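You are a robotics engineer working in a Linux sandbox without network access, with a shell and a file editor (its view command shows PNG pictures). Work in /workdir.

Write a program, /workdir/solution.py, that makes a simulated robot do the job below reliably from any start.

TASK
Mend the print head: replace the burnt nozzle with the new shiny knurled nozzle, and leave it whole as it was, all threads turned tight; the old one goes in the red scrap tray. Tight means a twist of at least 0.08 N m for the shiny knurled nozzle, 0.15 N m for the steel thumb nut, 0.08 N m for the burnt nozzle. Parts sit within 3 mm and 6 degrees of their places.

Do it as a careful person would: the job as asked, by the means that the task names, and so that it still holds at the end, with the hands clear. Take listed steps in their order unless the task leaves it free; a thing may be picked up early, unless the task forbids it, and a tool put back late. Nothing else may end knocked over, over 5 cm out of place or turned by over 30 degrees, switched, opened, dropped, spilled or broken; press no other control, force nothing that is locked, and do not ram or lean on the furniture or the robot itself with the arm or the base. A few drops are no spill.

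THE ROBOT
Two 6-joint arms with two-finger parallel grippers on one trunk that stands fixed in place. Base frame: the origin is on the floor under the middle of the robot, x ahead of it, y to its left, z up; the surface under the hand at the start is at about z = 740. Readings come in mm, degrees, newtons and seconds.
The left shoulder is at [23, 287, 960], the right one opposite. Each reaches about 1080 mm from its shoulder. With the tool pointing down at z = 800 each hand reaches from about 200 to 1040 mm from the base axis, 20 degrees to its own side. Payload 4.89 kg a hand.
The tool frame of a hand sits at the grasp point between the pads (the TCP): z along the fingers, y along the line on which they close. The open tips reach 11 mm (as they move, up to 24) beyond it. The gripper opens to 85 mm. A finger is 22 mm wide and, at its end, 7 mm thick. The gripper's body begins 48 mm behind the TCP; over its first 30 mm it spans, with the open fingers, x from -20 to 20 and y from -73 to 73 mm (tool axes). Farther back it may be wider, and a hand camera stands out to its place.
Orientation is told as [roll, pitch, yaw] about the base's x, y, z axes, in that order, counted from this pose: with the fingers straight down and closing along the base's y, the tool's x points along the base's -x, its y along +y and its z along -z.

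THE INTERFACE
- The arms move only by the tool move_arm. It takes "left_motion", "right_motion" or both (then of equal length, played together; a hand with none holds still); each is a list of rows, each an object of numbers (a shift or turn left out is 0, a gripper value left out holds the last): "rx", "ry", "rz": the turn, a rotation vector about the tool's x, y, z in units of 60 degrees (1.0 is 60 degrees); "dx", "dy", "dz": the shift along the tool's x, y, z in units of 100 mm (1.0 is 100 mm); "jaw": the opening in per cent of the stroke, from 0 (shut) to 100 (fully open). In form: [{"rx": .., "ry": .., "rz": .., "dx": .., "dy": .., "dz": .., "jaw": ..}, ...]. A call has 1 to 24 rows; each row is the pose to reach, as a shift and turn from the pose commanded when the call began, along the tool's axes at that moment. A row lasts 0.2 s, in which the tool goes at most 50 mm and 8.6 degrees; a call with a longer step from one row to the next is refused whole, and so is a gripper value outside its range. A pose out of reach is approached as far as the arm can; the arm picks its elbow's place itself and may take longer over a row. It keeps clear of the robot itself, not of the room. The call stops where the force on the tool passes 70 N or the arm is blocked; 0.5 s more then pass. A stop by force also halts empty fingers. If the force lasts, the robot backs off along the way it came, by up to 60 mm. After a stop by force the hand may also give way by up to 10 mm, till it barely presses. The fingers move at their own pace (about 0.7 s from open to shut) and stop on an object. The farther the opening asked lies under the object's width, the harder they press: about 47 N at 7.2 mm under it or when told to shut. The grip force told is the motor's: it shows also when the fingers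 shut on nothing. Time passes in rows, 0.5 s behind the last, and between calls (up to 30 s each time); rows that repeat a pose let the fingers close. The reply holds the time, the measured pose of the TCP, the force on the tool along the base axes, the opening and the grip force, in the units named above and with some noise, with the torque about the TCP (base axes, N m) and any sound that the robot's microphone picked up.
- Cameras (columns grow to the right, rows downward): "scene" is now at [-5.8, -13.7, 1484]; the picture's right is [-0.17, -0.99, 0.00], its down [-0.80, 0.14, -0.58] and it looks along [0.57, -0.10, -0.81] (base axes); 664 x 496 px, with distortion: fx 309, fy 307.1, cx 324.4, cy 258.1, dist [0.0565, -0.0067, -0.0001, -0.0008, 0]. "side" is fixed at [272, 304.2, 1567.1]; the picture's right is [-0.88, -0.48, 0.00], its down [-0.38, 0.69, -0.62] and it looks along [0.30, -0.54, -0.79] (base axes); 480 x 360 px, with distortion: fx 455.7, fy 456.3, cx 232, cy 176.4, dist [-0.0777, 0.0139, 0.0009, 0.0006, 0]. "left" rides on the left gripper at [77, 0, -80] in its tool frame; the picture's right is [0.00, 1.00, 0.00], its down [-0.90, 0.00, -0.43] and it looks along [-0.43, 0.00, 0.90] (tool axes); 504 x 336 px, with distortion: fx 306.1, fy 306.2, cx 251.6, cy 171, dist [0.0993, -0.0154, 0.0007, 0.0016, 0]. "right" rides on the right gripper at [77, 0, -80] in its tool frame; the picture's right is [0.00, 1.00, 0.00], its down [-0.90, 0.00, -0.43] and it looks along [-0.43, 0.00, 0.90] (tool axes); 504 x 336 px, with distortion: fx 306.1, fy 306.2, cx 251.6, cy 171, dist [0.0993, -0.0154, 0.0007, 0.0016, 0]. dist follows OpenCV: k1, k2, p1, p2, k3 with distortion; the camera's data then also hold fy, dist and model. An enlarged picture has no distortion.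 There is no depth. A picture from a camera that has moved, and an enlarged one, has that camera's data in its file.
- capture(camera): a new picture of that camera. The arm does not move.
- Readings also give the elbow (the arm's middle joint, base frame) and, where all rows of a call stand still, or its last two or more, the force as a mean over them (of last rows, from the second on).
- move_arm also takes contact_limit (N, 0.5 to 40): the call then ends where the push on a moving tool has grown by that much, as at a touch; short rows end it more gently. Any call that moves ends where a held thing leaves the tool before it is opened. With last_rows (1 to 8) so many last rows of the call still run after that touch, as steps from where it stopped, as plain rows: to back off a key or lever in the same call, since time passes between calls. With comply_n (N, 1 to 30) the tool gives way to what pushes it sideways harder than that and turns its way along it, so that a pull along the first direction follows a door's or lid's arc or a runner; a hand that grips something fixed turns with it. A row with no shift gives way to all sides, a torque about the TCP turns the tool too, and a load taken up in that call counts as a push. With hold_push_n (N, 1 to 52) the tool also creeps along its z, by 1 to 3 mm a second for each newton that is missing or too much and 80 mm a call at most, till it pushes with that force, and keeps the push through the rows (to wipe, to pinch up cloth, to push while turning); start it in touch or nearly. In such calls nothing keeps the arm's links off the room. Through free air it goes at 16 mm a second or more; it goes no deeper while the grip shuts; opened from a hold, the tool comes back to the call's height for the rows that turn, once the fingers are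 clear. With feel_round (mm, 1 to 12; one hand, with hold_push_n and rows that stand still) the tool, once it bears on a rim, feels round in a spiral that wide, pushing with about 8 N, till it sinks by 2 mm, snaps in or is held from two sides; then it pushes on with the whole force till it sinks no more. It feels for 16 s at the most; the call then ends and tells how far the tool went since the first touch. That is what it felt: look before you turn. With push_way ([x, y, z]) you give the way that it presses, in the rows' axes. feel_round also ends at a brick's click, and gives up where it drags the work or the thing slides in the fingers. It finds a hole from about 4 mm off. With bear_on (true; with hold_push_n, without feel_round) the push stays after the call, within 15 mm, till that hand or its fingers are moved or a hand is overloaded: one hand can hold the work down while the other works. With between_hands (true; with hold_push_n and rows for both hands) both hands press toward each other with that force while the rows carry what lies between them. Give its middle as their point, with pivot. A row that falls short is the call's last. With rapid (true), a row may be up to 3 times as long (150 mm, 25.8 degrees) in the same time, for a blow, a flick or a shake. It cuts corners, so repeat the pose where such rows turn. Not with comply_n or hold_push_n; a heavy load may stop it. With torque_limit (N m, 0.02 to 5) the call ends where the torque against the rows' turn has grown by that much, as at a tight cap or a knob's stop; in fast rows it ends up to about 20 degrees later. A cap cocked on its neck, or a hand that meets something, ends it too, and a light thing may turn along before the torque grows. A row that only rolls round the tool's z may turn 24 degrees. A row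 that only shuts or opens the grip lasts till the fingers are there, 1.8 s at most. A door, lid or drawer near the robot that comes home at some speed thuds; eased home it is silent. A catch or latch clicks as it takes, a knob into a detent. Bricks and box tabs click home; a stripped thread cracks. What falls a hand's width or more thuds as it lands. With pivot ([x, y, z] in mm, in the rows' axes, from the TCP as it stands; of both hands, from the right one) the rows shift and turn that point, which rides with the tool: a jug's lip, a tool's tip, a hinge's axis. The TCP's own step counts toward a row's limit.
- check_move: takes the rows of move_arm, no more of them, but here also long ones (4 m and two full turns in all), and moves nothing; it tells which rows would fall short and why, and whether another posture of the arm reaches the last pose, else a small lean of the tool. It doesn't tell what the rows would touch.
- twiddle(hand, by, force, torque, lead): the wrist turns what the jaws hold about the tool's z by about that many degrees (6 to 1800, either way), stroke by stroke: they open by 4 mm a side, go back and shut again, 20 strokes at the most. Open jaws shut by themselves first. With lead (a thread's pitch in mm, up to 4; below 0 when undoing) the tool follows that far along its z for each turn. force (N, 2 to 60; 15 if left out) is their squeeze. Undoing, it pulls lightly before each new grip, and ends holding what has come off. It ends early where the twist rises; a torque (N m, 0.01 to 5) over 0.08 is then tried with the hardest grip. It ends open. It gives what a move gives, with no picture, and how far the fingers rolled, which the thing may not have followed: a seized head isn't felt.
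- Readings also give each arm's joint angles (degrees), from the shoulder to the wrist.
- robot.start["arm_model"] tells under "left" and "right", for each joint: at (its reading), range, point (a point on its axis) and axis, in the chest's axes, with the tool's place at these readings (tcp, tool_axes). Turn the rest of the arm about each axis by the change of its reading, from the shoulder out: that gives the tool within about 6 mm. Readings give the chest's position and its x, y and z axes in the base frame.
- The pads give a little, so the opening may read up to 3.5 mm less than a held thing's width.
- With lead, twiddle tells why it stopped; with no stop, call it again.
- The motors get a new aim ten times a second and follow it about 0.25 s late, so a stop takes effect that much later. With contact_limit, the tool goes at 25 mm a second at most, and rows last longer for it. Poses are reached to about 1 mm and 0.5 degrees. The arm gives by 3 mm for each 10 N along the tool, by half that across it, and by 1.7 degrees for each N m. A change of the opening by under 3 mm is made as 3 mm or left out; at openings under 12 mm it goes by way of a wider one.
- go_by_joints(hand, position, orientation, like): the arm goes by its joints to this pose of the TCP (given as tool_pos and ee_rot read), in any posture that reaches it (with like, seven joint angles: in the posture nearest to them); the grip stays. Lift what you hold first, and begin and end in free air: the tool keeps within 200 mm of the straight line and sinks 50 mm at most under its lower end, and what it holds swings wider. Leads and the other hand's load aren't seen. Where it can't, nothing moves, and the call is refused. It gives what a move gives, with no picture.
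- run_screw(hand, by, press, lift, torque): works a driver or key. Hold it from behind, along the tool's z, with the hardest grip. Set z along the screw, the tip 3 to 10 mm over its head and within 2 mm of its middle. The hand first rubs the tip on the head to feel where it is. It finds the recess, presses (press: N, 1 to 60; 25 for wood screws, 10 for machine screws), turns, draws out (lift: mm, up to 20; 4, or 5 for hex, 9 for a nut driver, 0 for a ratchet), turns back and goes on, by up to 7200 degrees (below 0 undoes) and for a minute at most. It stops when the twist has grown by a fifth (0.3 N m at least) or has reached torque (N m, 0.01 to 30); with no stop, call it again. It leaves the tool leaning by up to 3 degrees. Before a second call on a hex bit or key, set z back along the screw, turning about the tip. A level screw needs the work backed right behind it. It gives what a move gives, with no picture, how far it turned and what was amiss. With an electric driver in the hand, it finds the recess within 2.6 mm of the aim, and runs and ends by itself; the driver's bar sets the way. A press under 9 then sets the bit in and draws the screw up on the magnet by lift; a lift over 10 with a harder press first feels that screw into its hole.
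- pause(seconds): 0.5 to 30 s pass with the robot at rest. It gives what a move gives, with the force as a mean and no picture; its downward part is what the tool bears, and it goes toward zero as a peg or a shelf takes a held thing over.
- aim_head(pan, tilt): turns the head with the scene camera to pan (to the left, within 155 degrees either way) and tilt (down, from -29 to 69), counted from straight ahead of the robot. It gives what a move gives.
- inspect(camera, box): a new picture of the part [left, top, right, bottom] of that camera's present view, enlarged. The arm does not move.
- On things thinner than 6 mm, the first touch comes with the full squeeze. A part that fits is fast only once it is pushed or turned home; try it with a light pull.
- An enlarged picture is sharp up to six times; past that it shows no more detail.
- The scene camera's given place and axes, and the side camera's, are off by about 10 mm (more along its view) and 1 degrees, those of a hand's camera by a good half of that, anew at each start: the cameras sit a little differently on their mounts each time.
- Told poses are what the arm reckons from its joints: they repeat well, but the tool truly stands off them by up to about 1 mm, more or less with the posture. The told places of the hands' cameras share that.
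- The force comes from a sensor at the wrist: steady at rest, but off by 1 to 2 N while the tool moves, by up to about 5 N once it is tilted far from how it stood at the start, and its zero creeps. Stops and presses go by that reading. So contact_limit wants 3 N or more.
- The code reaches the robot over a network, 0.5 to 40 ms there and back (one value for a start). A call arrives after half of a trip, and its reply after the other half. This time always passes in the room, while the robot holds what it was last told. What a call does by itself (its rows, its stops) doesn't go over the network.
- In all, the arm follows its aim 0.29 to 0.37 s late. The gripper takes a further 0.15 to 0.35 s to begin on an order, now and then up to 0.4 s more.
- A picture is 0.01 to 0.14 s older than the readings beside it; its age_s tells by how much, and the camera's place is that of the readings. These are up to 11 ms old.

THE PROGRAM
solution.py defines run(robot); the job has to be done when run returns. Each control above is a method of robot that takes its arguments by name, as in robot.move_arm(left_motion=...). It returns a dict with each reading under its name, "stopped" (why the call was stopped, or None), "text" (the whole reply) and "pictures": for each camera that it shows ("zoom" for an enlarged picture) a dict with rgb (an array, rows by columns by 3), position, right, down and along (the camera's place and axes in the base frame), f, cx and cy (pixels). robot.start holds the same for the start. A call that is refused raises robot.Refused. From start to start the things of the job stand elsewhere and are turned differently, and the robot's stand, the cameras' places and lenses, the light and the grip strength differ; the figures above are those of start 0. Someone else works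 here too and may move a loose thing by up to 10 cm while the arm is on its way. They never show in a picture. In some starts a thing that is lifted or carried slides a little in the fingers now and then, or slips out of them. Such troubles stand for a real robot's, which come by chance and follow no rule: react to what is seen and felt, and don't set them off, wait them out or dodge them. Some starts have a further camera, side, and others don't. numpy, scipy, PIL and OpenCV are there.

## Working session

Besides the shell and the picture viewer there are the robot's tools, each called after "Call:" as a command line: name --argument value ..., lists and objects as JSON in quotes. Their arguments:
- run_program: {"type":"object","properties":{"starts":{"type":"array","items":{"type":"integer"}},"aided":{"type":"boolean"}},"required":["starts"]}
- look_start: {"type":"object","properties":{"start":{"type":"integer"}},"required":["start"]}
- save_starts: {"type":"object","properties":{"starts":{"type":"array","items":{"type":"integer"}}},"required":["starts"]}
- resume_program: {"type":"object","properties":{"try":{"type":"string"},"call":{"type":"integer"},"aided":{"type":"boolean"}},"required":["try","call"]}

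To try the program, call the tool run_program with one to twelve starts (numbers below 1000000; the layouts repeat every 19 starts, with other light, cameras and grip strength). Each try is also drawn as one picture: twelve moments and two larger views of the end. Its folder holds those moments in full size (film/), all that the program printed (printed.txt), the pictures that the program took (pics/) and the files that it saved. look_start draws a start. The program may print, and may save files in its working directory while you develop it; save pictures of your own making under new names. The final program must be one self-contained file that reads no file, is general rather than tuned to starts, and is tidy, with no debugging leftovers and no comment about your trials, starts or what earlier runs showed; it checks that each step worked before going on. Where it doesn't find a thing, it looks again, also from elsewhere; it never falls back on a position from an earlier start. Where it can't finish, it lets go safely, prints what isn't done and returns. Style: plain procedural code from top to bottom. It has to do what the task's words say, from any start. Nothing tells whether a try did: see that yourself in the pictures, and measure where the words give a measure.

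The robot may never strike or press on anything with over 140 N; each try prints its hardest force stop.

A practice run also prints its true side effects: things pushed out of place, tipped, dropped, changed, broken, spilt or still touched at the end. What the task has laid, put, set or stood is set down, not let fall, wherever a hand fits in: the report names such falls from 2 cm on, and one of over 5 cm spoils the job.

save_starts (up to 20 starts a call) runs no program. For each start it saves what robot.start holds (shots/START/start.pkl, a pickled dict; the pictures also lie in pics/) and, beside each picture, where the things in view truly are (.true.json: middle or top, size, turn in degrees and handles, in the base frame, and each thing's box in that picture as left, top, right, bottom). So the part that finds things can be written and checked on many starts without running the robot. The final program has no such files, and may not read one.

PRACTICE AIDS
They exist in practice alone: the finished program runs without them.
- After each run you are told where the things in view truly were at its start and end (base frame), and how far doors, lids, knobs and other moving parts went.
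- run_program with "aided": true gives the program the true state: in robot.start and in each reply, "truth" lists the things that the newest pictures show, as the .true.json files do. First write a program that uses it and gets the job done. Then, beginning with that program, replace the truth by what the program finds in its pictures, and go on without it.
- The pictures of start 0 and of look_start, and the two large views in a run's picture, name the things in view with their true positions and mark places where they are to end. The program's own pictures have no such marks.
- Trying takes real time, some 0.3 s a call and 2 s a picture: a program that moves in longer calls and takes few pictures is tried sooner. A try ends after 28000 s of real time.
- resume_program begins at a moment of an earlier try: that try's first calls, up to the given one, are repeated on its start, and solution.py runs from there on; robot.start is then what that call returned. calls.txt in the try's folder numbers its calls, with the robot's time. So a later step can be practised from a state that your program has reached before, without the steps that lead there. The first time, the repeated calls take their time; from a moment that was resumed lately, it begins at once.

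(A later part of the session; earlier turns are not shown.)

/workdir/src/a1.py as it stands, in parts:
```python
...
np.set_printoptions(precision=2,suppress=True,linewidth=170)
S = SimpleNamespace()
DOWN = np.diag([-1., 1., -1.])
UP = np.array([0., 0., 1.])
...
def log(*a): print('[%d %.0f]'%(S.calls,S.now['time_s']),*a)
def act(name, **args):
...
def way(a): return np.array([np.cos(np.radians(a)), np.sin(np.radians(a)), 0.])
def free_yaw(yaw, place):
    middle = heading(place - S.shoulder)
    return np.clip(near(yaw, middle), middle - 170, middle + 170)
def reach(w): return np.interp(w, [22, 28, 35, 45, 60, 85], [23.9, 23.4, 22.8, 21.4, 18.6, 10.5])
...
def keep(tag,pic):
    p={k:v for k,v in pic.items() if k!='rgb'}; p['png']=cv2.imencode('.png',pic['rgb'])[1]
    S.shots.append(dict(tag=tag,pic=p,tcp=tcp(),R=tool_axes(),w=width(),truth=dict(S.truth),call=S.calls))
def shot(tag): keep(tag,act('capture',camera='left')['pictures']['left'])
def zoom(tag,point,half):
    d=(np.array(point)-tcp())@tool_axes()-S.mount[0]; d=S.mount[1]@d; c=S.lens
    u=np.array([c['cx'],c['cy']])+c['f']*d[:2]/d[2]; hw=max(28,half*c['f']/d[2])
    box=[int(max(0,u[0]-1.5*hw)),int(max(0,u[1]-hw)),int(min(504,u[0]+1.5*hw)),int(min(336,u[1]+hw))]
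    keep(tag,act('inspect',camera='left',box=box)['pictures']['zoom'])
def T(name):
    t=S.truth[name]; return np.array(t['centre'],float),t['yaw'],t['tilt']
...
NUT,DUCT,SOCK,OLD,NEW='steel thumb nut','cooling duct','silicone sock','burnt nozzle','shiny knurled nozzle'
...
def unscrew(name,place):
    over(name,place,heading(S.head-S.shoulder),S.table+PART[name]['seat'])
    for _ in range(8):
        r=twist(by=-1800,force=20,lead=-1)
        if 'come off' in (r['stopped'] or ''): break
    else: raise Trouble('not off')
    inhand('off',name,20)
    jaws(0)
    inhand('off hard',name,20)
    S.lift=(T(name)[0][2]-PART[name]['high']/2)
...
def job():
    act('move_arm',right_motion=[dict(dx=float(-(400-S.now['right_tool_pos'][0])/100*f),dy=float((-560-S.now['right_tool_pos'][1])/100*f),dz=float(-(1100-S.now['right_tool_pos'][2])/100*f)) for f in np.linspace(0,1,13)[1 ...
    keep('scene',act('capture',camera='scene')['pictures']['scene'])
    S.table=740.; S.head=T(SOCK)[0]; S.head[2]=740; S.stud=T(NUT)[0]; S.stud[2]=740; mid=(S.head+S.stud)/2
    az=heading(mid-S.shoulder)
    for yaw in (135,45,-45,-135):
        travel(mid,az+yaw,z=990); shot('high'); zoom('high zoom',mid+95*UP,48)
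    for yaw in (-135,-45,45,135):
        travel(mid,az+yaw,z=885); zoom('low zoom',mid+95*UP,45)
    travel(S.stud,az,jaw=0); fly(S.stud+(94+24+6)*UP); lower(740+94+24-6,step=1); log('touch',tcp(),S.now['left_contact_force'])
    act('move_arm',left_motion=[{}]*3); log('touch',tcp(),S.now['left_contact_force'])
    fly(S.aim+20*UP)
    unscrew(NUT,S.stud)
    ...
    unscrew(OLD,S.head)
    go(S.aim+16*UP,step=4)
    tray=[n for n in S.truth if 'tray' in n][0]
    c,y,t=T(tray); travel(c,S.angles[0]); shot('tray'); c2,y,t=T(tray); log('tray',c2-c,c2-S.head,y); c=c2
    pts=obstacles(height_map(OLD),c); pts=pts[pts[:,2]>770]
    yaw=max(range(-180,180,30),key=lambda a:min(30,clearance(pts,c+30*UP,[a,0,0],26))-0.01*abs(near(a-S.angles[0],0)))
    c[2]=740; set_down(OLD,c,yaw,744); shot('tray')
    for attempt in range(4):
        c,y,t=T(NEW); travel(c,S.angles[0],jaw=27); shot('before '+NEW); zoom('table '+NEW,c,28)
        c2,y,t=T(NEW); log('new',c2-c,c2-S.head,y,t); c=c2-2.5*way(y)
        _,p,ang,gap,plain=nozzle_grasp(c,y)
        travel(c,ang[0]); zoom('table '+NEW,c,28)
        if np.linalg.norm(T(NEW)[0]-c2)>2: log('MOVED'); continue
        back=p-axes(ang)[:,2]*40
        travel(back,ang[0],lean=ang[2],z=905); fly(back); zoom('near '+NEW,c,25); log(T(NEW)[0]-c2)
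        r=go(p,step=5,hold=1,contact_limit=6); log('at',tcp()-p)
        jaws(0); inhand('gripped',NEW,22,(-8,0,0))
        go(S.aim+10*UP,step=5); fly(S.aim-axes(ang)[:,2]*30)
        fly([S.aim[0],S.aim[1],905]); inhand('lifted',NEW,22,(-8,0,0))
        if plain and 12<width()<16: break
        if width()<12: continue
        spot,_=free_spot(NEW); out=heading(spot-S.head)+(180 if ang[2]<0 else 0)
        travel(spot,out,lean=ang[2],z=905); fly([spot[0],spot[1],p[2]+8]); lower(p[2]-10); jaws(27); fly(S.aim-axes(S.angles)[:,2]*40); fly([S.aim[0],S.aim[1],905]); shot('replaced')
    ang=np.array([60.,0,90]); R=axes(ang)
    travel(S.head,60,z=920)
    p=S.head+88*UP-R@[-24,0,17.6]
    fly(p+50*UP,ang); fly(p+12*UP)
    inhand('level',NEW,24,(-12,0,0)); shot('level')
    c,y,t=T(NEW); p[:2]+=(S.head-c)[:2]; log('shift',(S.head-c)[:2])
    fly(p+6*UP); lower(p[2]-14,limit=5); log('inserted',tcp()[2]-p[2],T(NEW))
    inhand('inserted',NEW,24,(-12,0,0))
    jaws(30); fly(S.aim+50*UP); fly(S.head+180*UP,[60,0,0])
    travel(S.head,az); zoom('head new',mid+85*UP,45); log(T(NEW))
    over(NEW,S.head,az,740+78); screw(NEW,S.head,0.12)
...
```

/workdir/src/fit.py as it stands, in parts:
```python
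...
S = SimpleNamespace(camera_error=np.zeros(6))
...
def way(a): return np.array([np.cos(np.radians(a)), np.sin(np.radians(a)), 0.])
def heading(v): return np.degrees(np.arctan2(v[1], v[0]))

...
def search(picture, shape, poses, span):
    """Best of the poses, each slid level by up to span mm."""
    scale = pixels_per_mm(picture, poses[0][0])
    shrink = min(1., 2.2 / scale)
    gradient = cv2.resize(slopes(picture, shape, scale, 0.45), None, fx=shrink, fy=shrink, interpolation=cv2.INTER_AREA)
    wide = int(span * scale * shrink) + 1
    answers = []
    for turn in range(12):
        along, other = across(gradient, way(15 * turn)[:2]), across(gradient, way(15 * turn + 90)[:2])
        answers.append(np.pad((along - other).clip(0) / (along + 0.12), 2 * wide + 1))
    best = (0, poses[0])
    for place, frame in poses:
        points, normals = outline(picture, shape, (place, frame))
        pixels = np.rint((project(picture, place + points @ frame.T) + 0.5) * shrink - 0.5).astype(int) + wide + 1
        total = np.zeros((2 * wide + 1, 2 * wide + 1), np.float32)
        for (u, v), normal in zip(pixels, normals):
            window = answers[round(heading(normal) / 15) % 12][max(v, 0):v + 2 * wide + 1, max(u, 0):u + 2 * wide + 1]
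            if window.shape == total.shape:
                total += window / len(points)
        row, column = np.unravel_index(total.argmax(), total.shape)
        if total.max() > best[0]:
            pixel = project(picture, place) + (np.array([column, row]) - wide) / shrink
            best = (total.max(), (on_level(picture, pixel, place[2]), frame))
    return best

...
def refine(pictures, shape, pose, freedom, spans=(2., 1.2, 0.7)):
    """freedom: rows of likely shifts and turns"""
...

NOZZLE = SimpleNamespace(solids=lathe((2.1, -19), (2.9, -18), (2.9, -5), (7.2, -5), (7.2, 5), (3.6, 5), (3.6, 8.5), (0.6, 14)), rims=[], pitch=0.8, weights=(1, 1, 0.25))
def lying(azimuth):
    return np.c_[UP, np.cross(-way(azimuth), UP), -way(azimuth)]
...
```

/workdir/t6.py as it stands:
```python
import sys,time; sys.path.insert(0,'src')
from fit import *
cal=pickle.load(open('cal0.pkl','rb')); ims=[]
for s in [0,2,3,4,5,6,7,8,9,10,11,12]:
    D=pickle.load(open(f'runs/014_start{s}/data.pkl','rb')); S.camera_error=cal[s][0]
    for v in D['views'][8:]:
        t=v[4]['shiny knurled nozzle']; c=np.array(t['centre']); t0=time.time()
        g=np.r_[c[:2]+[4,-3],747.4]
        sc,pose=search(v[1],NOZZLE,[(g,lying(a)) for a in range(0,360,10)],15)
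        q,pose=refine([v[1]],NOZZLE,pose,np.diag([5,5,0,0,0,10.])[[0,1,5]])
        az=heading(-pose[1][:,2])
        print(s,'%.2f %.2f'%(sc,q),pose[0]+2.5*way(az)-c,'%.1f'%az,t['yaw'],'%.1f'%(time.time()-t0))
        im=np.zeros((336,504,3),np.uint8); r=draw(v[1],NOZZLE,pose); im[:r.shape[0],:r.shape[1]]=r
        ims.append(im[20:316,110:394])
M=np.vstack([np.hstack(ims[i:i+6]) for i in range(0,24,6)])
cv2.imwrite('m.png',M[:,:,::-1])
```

View /workdir/m.png

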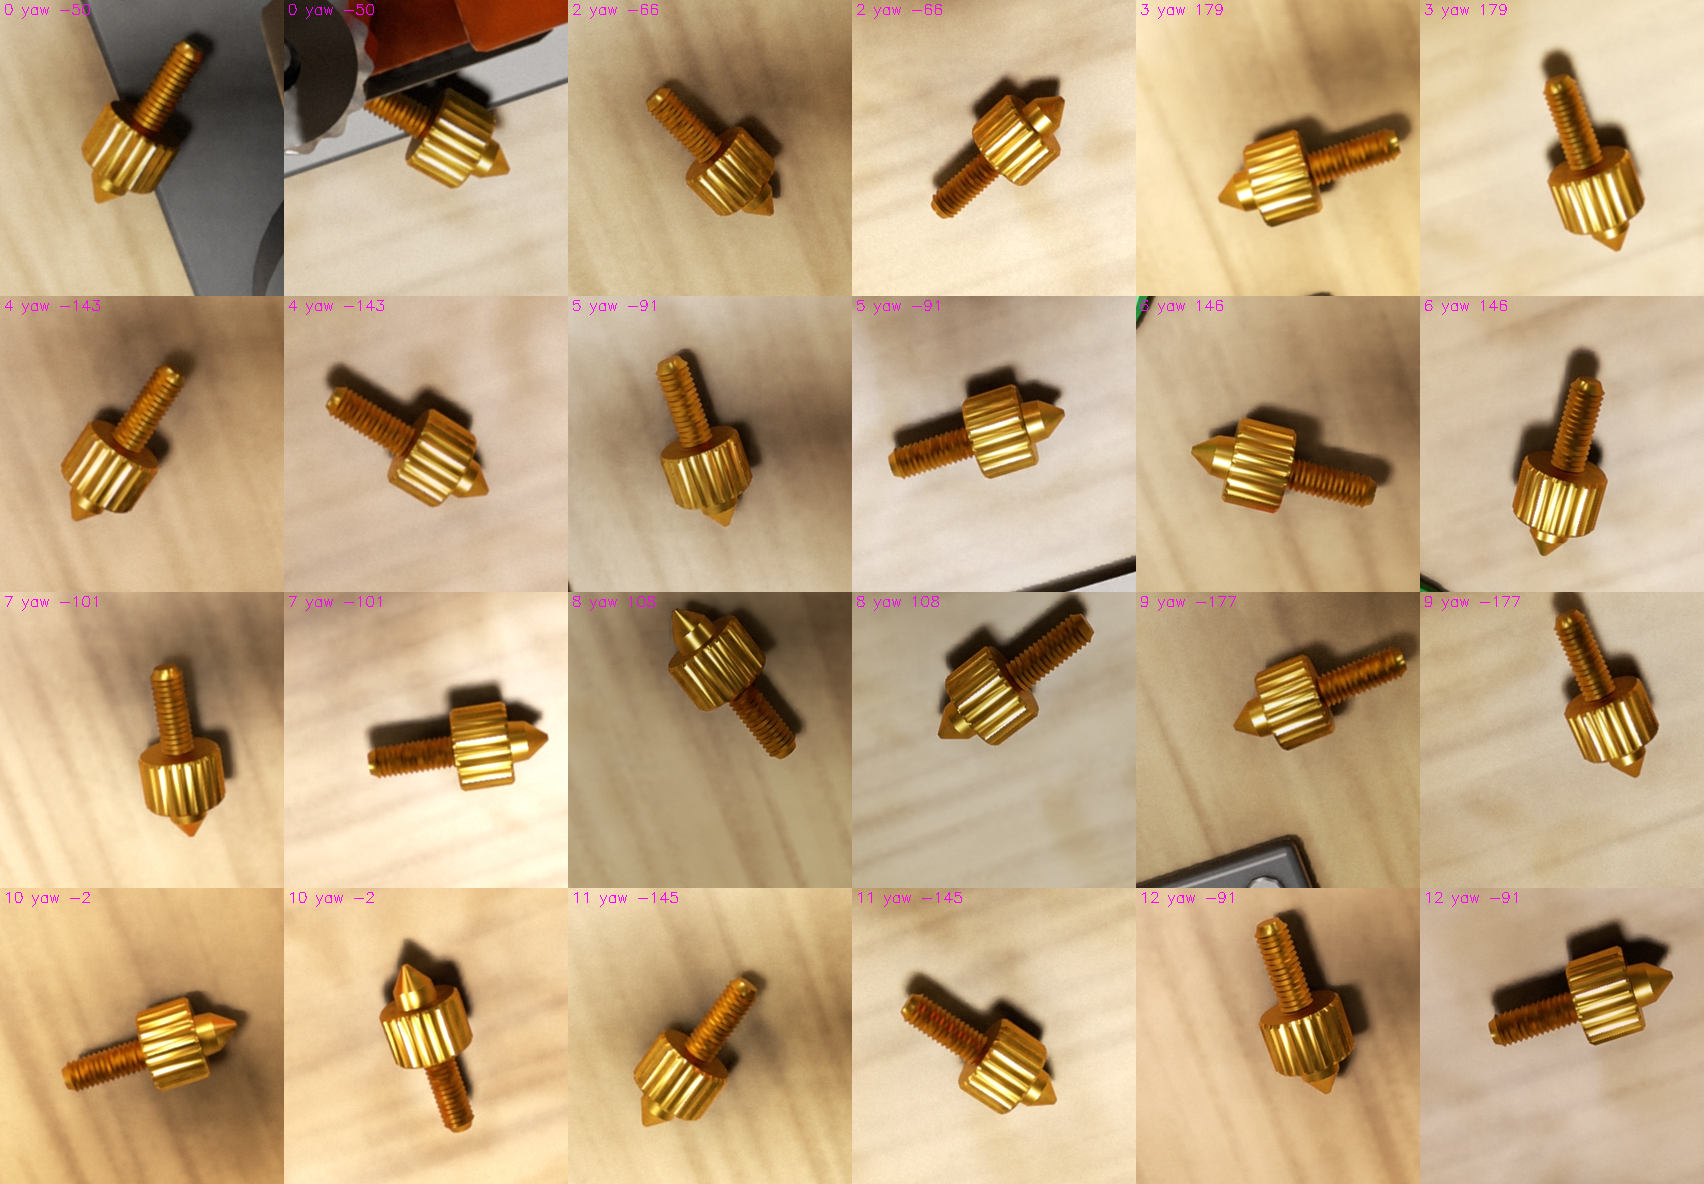

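```bash
cd /workdir; sed -i 's/, None, fx=shrink, fy=shrink, interpolation=cv2.INTER_AREA)/, None, fx=shrink, fy=shrink)/' src/fit.py; python t6.py
```

```text
0 0.52 0.46 [ 3.85  5.34 -5.6 ] -139.6 -50.0 0.3
0 0.46 0.41 [ 6.4   0.89 -5.6 ] -142.1 -50.0 0.3
2 0.49 0.49 [-1.17  3.45  0.4 ] -66.6 -66.0 0.3
2 0.45 0.50 [0.   1.84 0.4 ] -67.4 -66.0 0.2
3 0.50 0.35 [3.25 2.86 0.4 ] 177.5 179.0 0.2
3 0.52 0.44 [3.77 0.83 0.4 ] 177.4 179.0 0.2
4 0.45 0.46 [1.5  5.18 0.4 ] -141.9 -143.0 0.2
4 0.46 0.45 [2.68 2.77 0.4 ] -141.2 -143.0 0.2
5 0.51 0.48 [-0.9   5.25  0.4 ] -92.5 -91.0 0.2
5 0.49 0.52 [0.79 2.48 0.4 ] -92.4 -91.0 0.2
6 0.43 0.38 [1.69 1.71 0.4 ] 147.0 146.0 0.2
6 0.47 0.49 [ 2.63 -0.29  0.4 ] 147.4 146.0 0.2
7 0.51 0.44 [1.14 4.25 0.4 ] -102.0 -101.0 0.2
7 0.48 0.43 [1.75 2.64 0.4 ] -99.8 -101.0 0.2
8 0.50 0.53 [0.1  0.15 0.4 ] 109.0 108.0 0.2
8 0.49 0.48 [ 1.08 -0.43  0.4 ] 110.0 108.0 0.2
9 0.44 0.36 [2.14 2.92 0.4 ] -175.9 -177.0 0.2
9 0.50 0.46 [3.53 1.15 0.4 ] -178.6 -177.0 0.2
10 0.52 0.47 [-0.99  2.65  0.4 ] -1.4 -2.0 0.2
10 0.50 0.46 [0.69 1.84 0.4 ] -2.7 -2.0 0.2
11 0.44 0.42 [1.96 4.11 0.4 ] -146.2 -145.0 0.2
11 0.44 0.39 [3.13 2.4  0.4 ] -143.6 -145.0 0.2
12 0.53 0.50 [0.51 4.2  0.4 ] -91.7 -91.0 0.2
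12 0.52 0.50 [1.97 2.85 0.4 ] -91.4 -91.0 0.2
```

View /workdir/m.png

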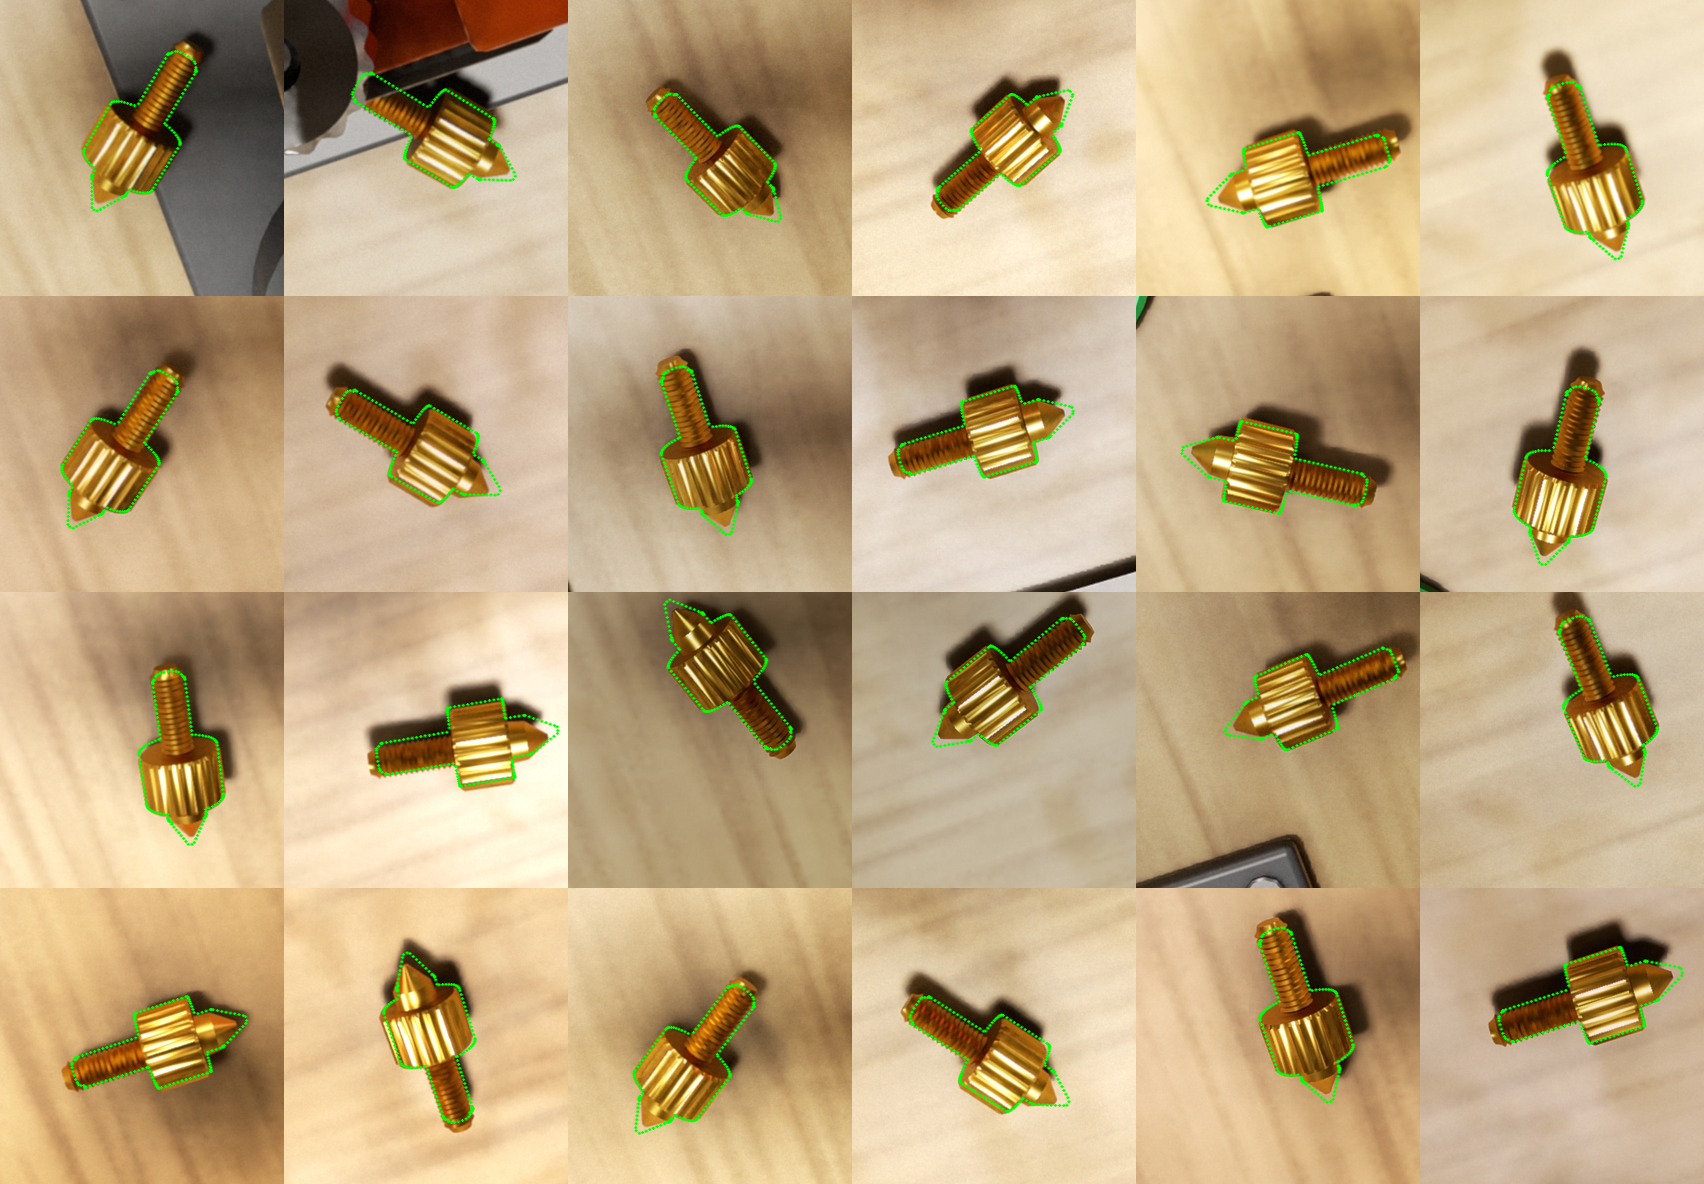

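```bash
cd /workdir; sed -i 's/lathe((2.1, -19), (2.9, -18), (2.9, -5), (7.2, -5), (7.2, 5), (3.6, 5), (3.6, 8.5), (0.6, 14))/lathe((2.1, -20.5), (2.9, -19.5), (2.9, -5), (7.2, -5), (7.2, 5), (3.4, 5), (3.4, 7.5), (0.6, 12.5))/' src/fit.py
python - <<'E'
s=open('/workdir/src/a1.py').read()
s=s.replace("S = SimpleNamespace()\n","")
s=s.replace("""def free_yaw(yaw, place):
    middle = heading(place - S.shoulder)
    return""","""def mid_yaw(place):
    d=(place-[60,420,0])[:2]
    return heading(d)+np.degrees(np.arcsin(134/np.linalg.norm(d)))
def free_yaw(yaw, place):
    middle = mid_yaw(place)
    return""")
s=s.replace("heading(S.head-S.shoulder)","mid_yaw(S.head)").replace("heading(mid-S.shoulder)","mid_yaw(mid)")
s=s.replace("    keep(tag,act('inspect',camera='left',box=box)['pictures']['zoom'])","    pic=act('inspect',camera='left',box=box)['pictures']['zoom']; keep(tag,pic); return pic")
s=s.replace("""shot('before '+NEW); zoom('table '+NEW,c,28)
        c2,y,t=T(NEW); log('new',c2-c,c2-S.head,y,t); c=c2-2.5*way(y)""","""shot('before '+NEW); c=T(NEW)[0]; pic=zoom('table '+NEW,c,30)
        c2,y,t=T(NEW); sc,pose=search(pic,NOZZLE,[(c2,lying(a)) for a in range(0,360,10)],15); q,pose=refine([pic],NOZZLE,pose,np.diag([5,5,0,0,0,10.])[[0,1,5]])
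        log('new',c2-c,c2-S.head,y,t,sc,q,heading(-pose[1][:,2])); y=heading(-pose[1][:,2]); c=c2-4*way(y); c[2]=max(747.4,c[2]-0.3)""")
s=s.replace("R@[-24,0,17.6]","R@[-25.2,0,17.6]")
open('/workdir/src/a1.py','w').write(s)
E
cat src/fit.py src/a1.py > solution.py; python -c "import solution"
```

```text
(no output)
```

Call:
run_program --starts '[0,3,7,10]' --aided true

```text
start 0: the program ran to its end; ended at 467 s after 98 calls; force stops 0; side effects: ph burnt is still touched; picture: runs/015_start0/film.png
truly, at the start (base frame, mm): cooling duct middle [565.0, -60.0, 824.0], turned -90.0 degrees; shiny knurled nozzle middle [604.0, -88.0, 753.0], turned -50.0 degrees; silicone sock middle [565.0, -37.0, 831.0], turned -90.0 degrees; steel thumb nut middle [565.0, -91.0, 826.0], turned -90.0 degrees; burnt nozzle middle [565.0, -37.0, 831.0], turned -90.0 degrees; red scrap tray top [463.0, -44.0, 744.0], turned 38.0 degrees; sun gear middle [492.0, -280.0, 776.0], turned -90.0 degrees; hand crank middle [490.0, -377.0, 757.0], turned -94.0 degrees; ring gear middle [610.0, -290.0, 746.0], turned -90.0 degrees; planet gear middle [423.0, -395.0, 751.0], turned -68.0 degrees; planet gear middle [423.0, -320.0, 751.0], turned -79.0 degrees; gearbox base middle [605.0, -476.0, 769.0], turned -90.0 degrees; planet gear middle [423.0, -245.0, 751.0], turned -90.0 degrees; shaft cap middle [490.0, -550.0, 747.0], turned 90.0 degrees; nozzle stand middle [450.0, -145.0, 752.0], turned -90.0 degrees; skate bearing middle [420.0, -579.0, 755.0], turned -90.0 degrees
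truly, at the end (base frame, mm): cooling duct middle [664.0, -153.0, 750.0], turned -61.0 degrees; shiny knurled nozzle middle [604.0, -88.0, 753.0], turned -50.0 degrees; silicone sock middle [536.0, 49.0, 752.0], turned -117.0 degrees; steel thumb nut middle [565.0, -170.0, 747.0], turned 34.0 degrees; burnt nozzle middle [565.0, -37.0, 855.0], turned 61.0 degrees; red scrap tray top [463.0, -44.0, 744.0], turned 38.0 degrees; scrap tray middle [463.0, -44.0, 752.0], turned 38.0 degrees; nozzle stand middle [450.0, -145.0, 752.0], turned -90.0 degrees; print head leaflet middle [817.0, -123.0, 873.0], turned -86.0 degrees; sun gear middle [492.0, -280.0, 776.0], turned -90.0 degrees; planet gear middle [423.0, -245.0, 751.0], turned -90.0 degrees; ring gear middle [610.0, -290.0, 746.0], turned -90.0 degrees; planet gear middle [423.0, -320.0, 751.0], turned -79.0 degrees; skate bearing middle [420.0, -579.0, 755.0], turned -90.0 degrees; skate bearing middle [420.0, -633.0, 755.0], turned -90.0 degrees; shaft cap middle [490.0, -550.0, 747.0], turned 90.0 degrees
 18.58] yaw -60.0 tilt 0 w 40.1 gf 46.1
[62 284]     move_arm stopped in row 11 (left hand): the force on the tool changed by as much as was asked; the commanded pose now lies on the row's line, as far along as the tool got F [-0.1, -0.5, 1.3] M [0.07, -0.03, 0.02] w 40.1 z 768.4
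[62 284] landed 0.2999999999999545
[63 284] landed cooling duct in tool [22.51  0.92 17.47] yaw -61.0 tilt 0 w 40.1 gf 46.2
[67 288] set cooling duct [ 11. -20.  10.] (-61.0, 0)
[72 297] over silicone sock [ 0.1  -0.2   0.22]
[74 299] seated silicone sock in tool [ 0.25 -0.23 18.9 ] yaw -90.0 tilt 0 w 25.8 gf 46.9
[75 302]     move_arm heard: pop F [-0.2, -0.4, -0.1] M [0.07, -0.04, 0.01] w 25.8 z 886.1
[76 302] off silicone sock in tool [ 0.25  0.17 19.1 ] yaw -90.0 tilt 0 w 25.8 gf 47.0
[76 302] spot silicone sock [-28.  86.   0.] (-60, np.float64(50.0), np.float64(15.520990538572423))
[79 305] carried silicone sock in tool [ 0.46 -0.23 19.3 ] yaw -117.0 tilt 0 w 25.8 gf 46.7
[81 309]     move_arm stopped in row 11 (left hand): the force on the tool changed by as much as was asked; the commanded pose now lies on the row's line, as far along as the tool got F [-0.3, -1.3, 1.3] M [0.18, -0.08, 0.03] w 25.8 z 772.1
[81 309] landed 0.5249999999999773
[82 309] landed silicone sock in tool [ 0.26  0.11 19.1 ] yaw -117.0 tilt 0 w 25.8 gf 45.8
[86 313] set silicone sock [-1.  0. 12.] (-117.0, 0)
[91 320] over burnt nozzle [ 0.5 -0.2  0.7]
[92 383]     twiddle fingers rolled: -691.0 | strokes: 6 F [-0.5, -1.1, 0.7] M [0.15, -0.06, 0.01] w 22.4 z 856.9
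[93 446]     twiddle fingers rolled: -720.0 | strokes: 5 F [-0.4, -1.0, 0.7] M [0.16, -0.05, 0.01] w 22.4 z 859.3
[94 464]     twiddle fingers rolled: -180.0 | strokes: 2 | stopped: it has come off its thread and is still held F [-0.4, -0.6, 0.0] M [0.09, -0.06, 0.02] w 15.0 z 864.4
[95 464] off burnt nozzle in tool [-0.65 -0.   24.4 ] yaw 61.0 tilt 1 w 15.0 gf 47.0
[97 465] off hard burnt nozzle in tool [-0.65 -0.   24.3 ] yaw 61.0 tilt 1 w 15.0 gf 46.7
Traceback (most recent call last):
  File "solution.py", line 444, in run
    try: job()
         ~~~^^
  File "solution.py", line 389, in job
    c,y,t=T(tray); travel(c,S.angles[0]); shot('tray'); c2,y,t=T(tray); log('tray',c2-c,c2-S.head,y); c=c2
          ~^^^^^^
  File "solution.py", line 241, in T
    t=S.truth[name]; return np.array(t['centre'],float),t['yaw'],t['tilt']
                                     ~^^^^^^^^^^
KeyError: 'centre'
FAILED 'centre'

start 3: the program ran to its end; ended at 434 s after 96 calls; force stops 0; side effects: ph burnt is still touched; picture: runs/015_start3/film.png
truly, at the start (base frame, mm): cooling duct middle [615.0, -10.0, 824.0], turned -90.0 degrees; shiny knurled nozzle middle [567.0, -96.0, 747.0], turned 179.0 degrees; silicone sock middle [615.0, 13.0, 831.0], turned -90.0 degrees; steel thumb nut middle [615.0, -41.0, 826.0], turned -90.0 degrees; burnt nozzle middle [615.0, 13.0, 831.0], turned -90.0 degrees; red scrap tray top [632.0, 106.0, 744.0], turned -90.0 degrees; sun gear middle [542.0, -230.0, 776.0], turned -90.0 degrees; planet gear middle [473.0, -270.0, 751.0], turned -79.0 degrees; hand crank middle [540.0, -327.0, 757.0], turned -94.0 degrees; planet gear middle [473.0, -195.0, 751.0], turned -90.0 degrees; ring gear middle [660.0, -240.0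, 746.0], turned -90.0 degrees; planet gear middle [473.0, -345.0, 751.0], turned -68.0 degrees; nozzle stand middle [500.0, -95.0, 752.0], turned -90.0 degrees; gearbox base middle [655.0, -426.0, 769.0], turned -90.0 degrees; scrap tray middle [632.0, 106.0, 752.0], turned -90.0 degrees; shaft cap middle [540.0, -500.0, 747.0], turned 90.0 degrees
truly, at the end (base frame, mm): cooling duct middle [535.0, 96.0, 750.0], turned 153.0 degrees; shiny knurled nozzle middle [567.0, -96.0, 747.0], turned 179.0 degrees; silicone sock middle [632.0, -119.0, 752.0], turned 27.0 degrees; steel thumb nut middle [526.0, -19.0, 747.0], turned -44.0 degrees; burnt nozzle middle [615.0, 13.0, 856.0], turned 64.0 degrees; red scrap tray top [632.0, 106.0, 744.0], turned -90.0 degrees; scrap tray middle [632.0, 106.0, 752.0], turned -90.0 degrees; nozzle stand middle [500.0, -95.0, 752.0], turned -90.0 degrees; print head leaflet middle [866.0, -75.0, 873.0], turned -92.0 degrees; sun gear middle [542.0, -230.0, 776.0], turned -90.0 degrees; planet gear middle [473.0, -195.0, 751.0], turned -90.0 degrees; ring gear middle [660.0, -240.0, 746.0], turned -90.0 degrees; planet gear middle [473.0, -270.0, 751.0], turned -79.0 degrees; skate bearing middle [470.0, -583.0, 755.0], turned -90.0 degrees; skate bearing middle [470.0, -529.0, 755.0], turned -90.0 degrees; bearing stand middle [470.0, -610.0, 748.0], turned -90.0 degrees
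2] yaw -90.0 tilt 0 w 40.0 gf 57.8
[56 253] spot cooling duct [-90.  34.   0.] (0, np.float64(50.0), np.float64(15.945218719101975))
[58 257]     move_arm heard: thud | stopped in row 13 (left hand): the held thing left the tool; the commanded pose is now the measured one F [0.0, -0.2, 0.0] M [0.03, -0.01, 0.02] w 0.0 z 899.9
[59 257] carried cooling duct in tool [ -3.23  32.47 147.01] yaw 165.0 tilt 7 w 0.0 gf 21.8
[61 262] landed -4.300000000000068
[62 262] landed cooling duct in tool [-5.38 32.01 13.91] yaw 164.0 tilt 0 w 0.0 gf 29.8
[66 266] set cooling duct [10. 49. 10.] (153.0, 0)
[71 272] over silicone sock [0.5  0.6  0.02]
[73 274] seated silicone sock in tool [ 0.19 -0.19 18.8 ] yaw -90.0 tilt 0 w 26.0 gf 57.7
[74 277]     move_arm heard: pop F [-0.1, -0.1, -0.6] M [0.02, 0.0, 0.01] w 26.0 z 885.9
[75 277] off silicone sock in tool [ 0.5  -0.27 18.9 ] yaw -90.0 tilt 0 w 26.0 gf 58.1
[75 277] spot silicone sock [  16. -132.    0.] (90, np.float64(50.0), np.float64(13.60147050873544))
[78 282] carried silicone sock in tool [ 0.1  0.2 18.8] yaw 27.0 tilt 0 w 26.0 gf 57.7
[80 286]     move_arm stopped in row 10 (left hand): the force on the tool changed by as much as was asked; the commanded pose now lies on the row's line, as far along as the tool got F [-0.3, 0.0, 1.0] M [0.03, -0.04, 0.03] w 26.0 z 771.8
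[80 286] landed 0.22499999999990905
[81 286] landed silicone sock in tool [ 0.2 -0.4 18.8] yaw 27.0 tilt 0 w 26.0 gf 57.3
[85 290] set silicone sock [ 1.  0. 12.] (27.0, 0)
[90 298] over burnt nozzle [ 0.5 -0.6 -0.8]
[91 372]     twiddle fingers rolled: -871.0 | strokes: 7 F [-0.2, 0.3, 0.0] M [-0.04, -0.02, 0.04] w 22.0 z 856.8
[92 431]     twiddle fingers rolled: -720.0 | strokes: 5 | stopped: it has come off its thread and is still held F [0.0, 0.1, -0.1] M [0.0, 0.0, 0.0] w 14.9 z 864.3
[93 431] off burnt nozzle in tool [-0.28 -0.12 24.31] yaw 64.0 tilt 1 w 14.9 gf 57.6
[95 432] off hard burnt nozzle in tool [-0.28 -0.12 24.31] yaw 64.0 tilt 1 w 14.9 gf 57.5
Traceback (most recent call last):
  File "solution.py", line 444, in run
    try: job()
         ~~~^^
  File "solution.py", line 389, in job
    c,y,t=T(tray); travel(c,S.angles[0]); shot('tray'); c2,y,t=T(tray); log('tray',c2-c,c2-S.head,y); c=c2
          ~^^^^^^
  File "solution.py", line 241, in T
    t=S.truth[name]; return np.array(t['centre'],float),t['yaw'],t['tilt']
                                     ~^^^^^^^^^^
KeyError: 'centre'
FAILED 'centre'

start 7: the program ran to its end; ended at 445 s after 96 calls; force stops 0; side effects: ph burnt is still touched; picture: runs/015_start7/film.png
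truly, at the start (base frame, mm): cooling duct middle [615.0, -60.0, 824.0], turned -90.0 degrees; shiny knurled nozzle middle [671.0, -171.0, 747.0], turned -101.0 degrees; silicone sock middle [615.0, -37.0, 831.0], turned -90.0 degrees; steel thumb nut middle [615.0, -91.0, 826.0], turned -90.0 degrees; burnt nozzle middle [615.0, -37.0, 831.0], turned -90.0 degrees; red scrap tray top [712.0, -43.0, 744.0], turned -103.0 degrees; sun gear middle [542.0, -280.0, 776.0], turned -90.0 degrees; planet gear middle [473.0, -245.0, 751.0], turned -90.0 degrees; planet gear middle [473.0, -320.0, 751.0], turned -79.0 degrees; nozzle stand middle [500.0, -145.0, 752.0], turned -90.0 degrees; hand crank middle [540.0, -377.0, 757.0], turned -94.0 degrees; planet gear middle [473.0, -395.0, 751.0], turned -68.0 degrees; ring gear middle [660.0, -290.0, 746.0], turned -90.0 degrees; scrap tray middle [712.0, -43.0, 752.0], turned -103.0 degrees
truly, at the end (base frame, mm): cooling duct middle [510.0, 12.0, 750.0], turned 150.0 degrees; shiny knurled nozzle middle [671.0, -171.0, 747.0], turned -101.0 degrees; silicone sock middle [615.0, 53.0, 752.0], turned -150.0 degrees; steel thumb nut middle [527.0, -69.0, 747.0], turned -32.0 degrees; burnt nozzle middle [615.0, -37.0, 856.0], turned 63.0 degrees; red scrap tray top [712.0, -43.0, 744.0], turned -103.0 degrees; scrap tray middle [712.0, -43.0, 752.0], turned -103.0 degrees; nozzle stand middle [500.0, -145.0, 752.0], turned -90.0 degrees; sun gear middle [542.0, -280.0, 776.0], turned -90.0 degrees; print head leaflet middle [884.0, -117.0, 873.0], turned -90.0 degrees; planet gear middle [473.0, -245.0, 751.0], turned -90.0 degrees; ring gear middle [660.0, -290.0, 746.0], turned -90.0 degrees; planet gear middle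 [473.0, -320.0, 751.0], turned -79.0 degrees; skate bearing middle [470.0, -579.0, 755.0], turned -90.0 degrees; skate bearing middle [470.0, -633.0, 755.0], turned -90.0 degrees; bearing stand middle [470.0, -660.0, 748.0], turned -90.0 degrees
pot cooling duct [-90.  34.   0.] (-30, np.float64(50.0), np.float64(14.86528254363665))
[59 268] carried cooling duct in tool [21.45  0.05 18.07] yaw 150.0 tilt 0 w 40.0 gf 43.4
[61 272]     move_arm stopped in row 11 (left hand): the force on the tool changed by as much as was asked; the commanded pose now lies on the row's line, as far along as the tool got F [0.3, -0.1, 1.0] M [0.0, 0.0, 0.0] w 40.0 z 768.3
[61 272] landed 0.1999999999999318
[62 272] landed cooling duct in tool [21.97  0.55 17.38] yaw 150.0 tilt 0 w 40.0 gf 43.1
[66 276] set cooling duct [-15.  15.  10.] (150.0, 0)
[71 282] over silicone sock [0.1  0.   0.32]
[73 283] seated silicone sock in tool [ 0.13  0.28 19.  ] yaw -90.0 tilt 0 w 25.9 gf 44.2
[74 286]     move_arm heard: pop F [-0.5, 0.2, 0.0] M [-0.02, -0.07, -0.02] w 25.9 z 886.1
[75 286] off silicone sock in tool [ 0.68  0.38 20.1 ] yaw -90.0 tilt 0 w 25.9 gf 43.3
[75 286] spot silicone sock [ 0. 90.  0.] (-90, np.float64(54.0), np.float64(17.72004514666935))
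[78 290] carried silicone sock in tool [ 0.53  0.73 19.8 ] yaw -150.0 tilt 1 w 25.9 gf 43.1
[80 294]     move_arm stopped in row 10 (left hand): the force on the tool changed by as much as was asked; the commanded pose now lies on the row's line, as far along as the tool got F [0.0, 0.5, 1.2] M [-0.08, -0.04, 0.01] w 25.9 z 772.2
[80 294] landed 0.625
[81 294] landed silicone sock in tool [ 0.84  0.93 19.2 ] yaw -150.0 tilt 0 w 25.9 gf 43.8
[85 298] set silicone sock [ 0.  0. 12.] (-150.0, 0)
[90 306] over burnt nozzle [ 0.1 -0.8 -0.3]
[91 382]     twiddle fingers rolled: -871.0 | strokes: 7 F [-0.6, 0.5, 0.7] M [-0.06, -0.08, 0.0] w 22.3 z 856.7
[92 442]     twiddle fingers rolled: -720.0 | strokes: 5 | stopped: it has come off its thread and is still held F [-0.2, -0.2, -0.7] M [0.04, -0.02, -0.01] w 14.8 z 864.2
[93 442] off burnt nozzle in tool [ 0.77 -0.93 24.19] yaw 63.0 tilt 0 w 14.8 gf 43.8
[95 443] off hard burnt nozzle in tool [ 0.76 -0.93 24.09] yaw 63.0 tilt 0 w 14.8 gf 43.9
Traceback (most recent call last):
  File "solution.py", line 444, in run
    try: job()
         ~~~^^
  File "solution.py", line 389, in job
    c,y,t=T(tray); travel(c,S.angles[0]); shot('tray'); c2,y,t=T(tray); log('tray',c2-c,c2-S.head,y); c=c2
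          ~^^^^^^
  File "solution.py", line 241, in T
    t=S.truth[name]; return np.array(t['centre'],float),t['yaw'],t['tilt']
                                     ~^^^^^^^^^^
KeyError: 'centre'
FAILED 'centre'

start 10: the program ran to its end; ended at 427 s after 97 calls; force stops 0; side effects: ph burnt is still touched; picture: runs/015_start10/film.png
truly, at the start (base frame, mm): cooling duct middle [665.0, 90.0, 824.0], turned -90.0 degrees; shiny knurled nozzle middle [616.0, 206.0, 747.0], turned -2.0 degrees; silicone sock middle [665.0, 113.0, 831.0], turned -90.0 degrees; steel thumb nut middle [665.0, 59.0, 826.0], turned -90.0 degrees; burnt nozzle middle [665.0, 113.0, 831.0], turned -90.0 degrees; red scrap tray top [532.0, 123.0, 744.0], turned 75.0 degrees; sun gear middle [592.0, -130.0, 776.0], turned -90.0 degrees; planet gear middle [523.0, -95.0, 751.0], turned -90.0 degrees; planet gear middle [523.0, -170.0, 751.0], turned -79.0 degrees; nozzle stand middle [550.0, 5.0, 752.0], turned -90.0 degrees; hand crank middle [590.0, -227.0, 757.0], turned -94.0 degrees; planet gear middle [523.0, -245.0, 751.0], turned -68.0 degrees; ring gear middle [710.0, -140.0, 746.0], turned -90.0 degrees; scrap tray middle [532.0, 123.0, 752.0], turned 75.0 degrees
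truly, at the end (base frame, mm): cooling duct middle [736.0, 214.0, 750.0], turned 60.0 degrees; shiny knurled nozzle middle [616.0, 206.0, 747.0], turned -2.0 degrees; silicone sock middle [728.0, -14.0, 752.0], turned 17.0 degrees; steel thumb nut middle [666.0, -19.0, 747.0], turned 15.0 degrees; burnt nozzle middle [665.0, 113.0, 857.0], turned 58.0 degrees; red scrap tray top [532.0, 123.0, 744.0], turned 75.0 degrees; scrap tray middle [532.0, 123.0, 752.0], turned 75.0 degrees; nozzle stand middle [550.0, 5.0, 752.0], turned -90.0 degrees; sun gear middle [592.0, -130.0, 776.0], turned -90.0 degrees; planet gear middle [523.0, -95.0, 751.0], turned -90.0 degrees; ring gear middle [710.0, -140.0, 746.0], turned -90.0 degrees; print head leaflet middle [961.0, 34.0, 873.0], turned -89.0 degrees; planet gear middle [523.0, -170.0, 751.0], turned -79.0 degrees; skate bearing middle [520.0, -483.0, 755.0], turned -90.0 degrees; hand crank middle [590.0, -227.0, 757.0], turned -94.0 degrees; bearing stand middle [520.0, -510.0, 748.0], turned -90.0 degrees
spot cooling duct [60. 82.  0.] (-120, np.float64(50.0), np.float64(27.6847290523696))
[60 260] carried cooling duct in tool [21.9  -0.28 17.43] yaw 60.0 tilt 1 w 40.0 gf 52.9
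[62 264]     move_arm stopped in row 11 (left hand): the force on the tool changed by as much as was asked; the commanded pose now lies on the row's line, as far along as the tool got F [0.0, -0.4, 1.2] M [0.07, 0.0, 0.0] w 40.0 z 768.2
[62 264] landed 0.10000000000002274
[63 264] landed cooling duct in tool [22.6  -0.   17.16] yaw 60.0 tilt 0 w 40.0 gf 52.4
[67 268] set cooling duct [11. 19. 10.] (60.0, 0)
[72 276] over silicone sock [0.1  0.   0.32]
[74 278] seated silicone sock in tool [ 0.16  0.09 19.  ] yaw -90.0 tilt 0 w 25.2 gf 52.8
[75 281]     move_arm heard: pop F [0.2, -0.5, -0.4] M [0.08, 0.04, -0.02] w 25.2 z 885.6
[76 281] off silicone sock in tool [-0.35  0.02 19.6 ] yaw -91.0 tilt 0 w 25.2 gf 52.6
[76 281] spot silicone sock [  64. -126.    0.] (90, np.float64(50.11985634456667), np.float64(14.5))
[79 286] carried silicone sock in tool [-0.17 -0.67 19.4 ] yaw 17.0 tilt 1 w 25.2 gf 52.8
[81 290]     move_arm stopped in row 10 (left hand): the force on the tool changed by as much as was asked; the commanded pose now lies on the row's line, as far along as the tool got F [0.0, -0.3, 0.8] M [0.03, 0.02, 0.0] w 25.2 z 771.8
[81 290] landed 0.22499999999990905
[82 290] landed silicone sock in tool [ 0.57  0.23 18.81] yaw 17.0 tilt 0 w 25.2 gf 52.3
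[86 294] set silicone sock [-1. -1. 12.] (17.0, 0)
[91 301] over burnt nozzle [-0.3  0.1 -0.4]
[92 367]     twiddle fingers rolled: -870.0 | strokes: 6 F [0.1, -0.1, 0.3] M [0.02, 0.01, 0.0] w 22.3 z 857.1
[93 425]     twiddle fingers rolled: -720.0 | strokes: 5 | stopped: it has come off its thread and is still held F [0.1, 0.1, -0.1] M [-0.01, 0.02, -0.01] w 14.8 z 864.1
[94 425] off burnt nozzle in tool [-0.41 -0.04 23.1 ] yaw 58.0 tilt 1 w 14.8 gf 52.6
[96 426] off hard burnt nozzle in tool [-0.34 -0.11 23.  ] yaw 58.0 tilt 1 w 14.8 gf 52.7
Traceback (most recent call last):
  File "solution.py", line 444, in run
    try: job()
         ~~~^^
  File "solution.py", line 389, in job
    c,y,t=T(tray); travel(c,S.angles[0]); shot('tray'); c2,y,t=T(tray); log('tray',c2-c,c2-S.head,y); c=c2
          ~^^^^^^
  File "solution.py", line 241, in T
    t=S.truth[name]; return np.array(t['centre'],float),t['yaw'],t['tilt']
                                     ~^^^^^^^^^^
KeyError: 'centre'
FAILED 'centre'
```

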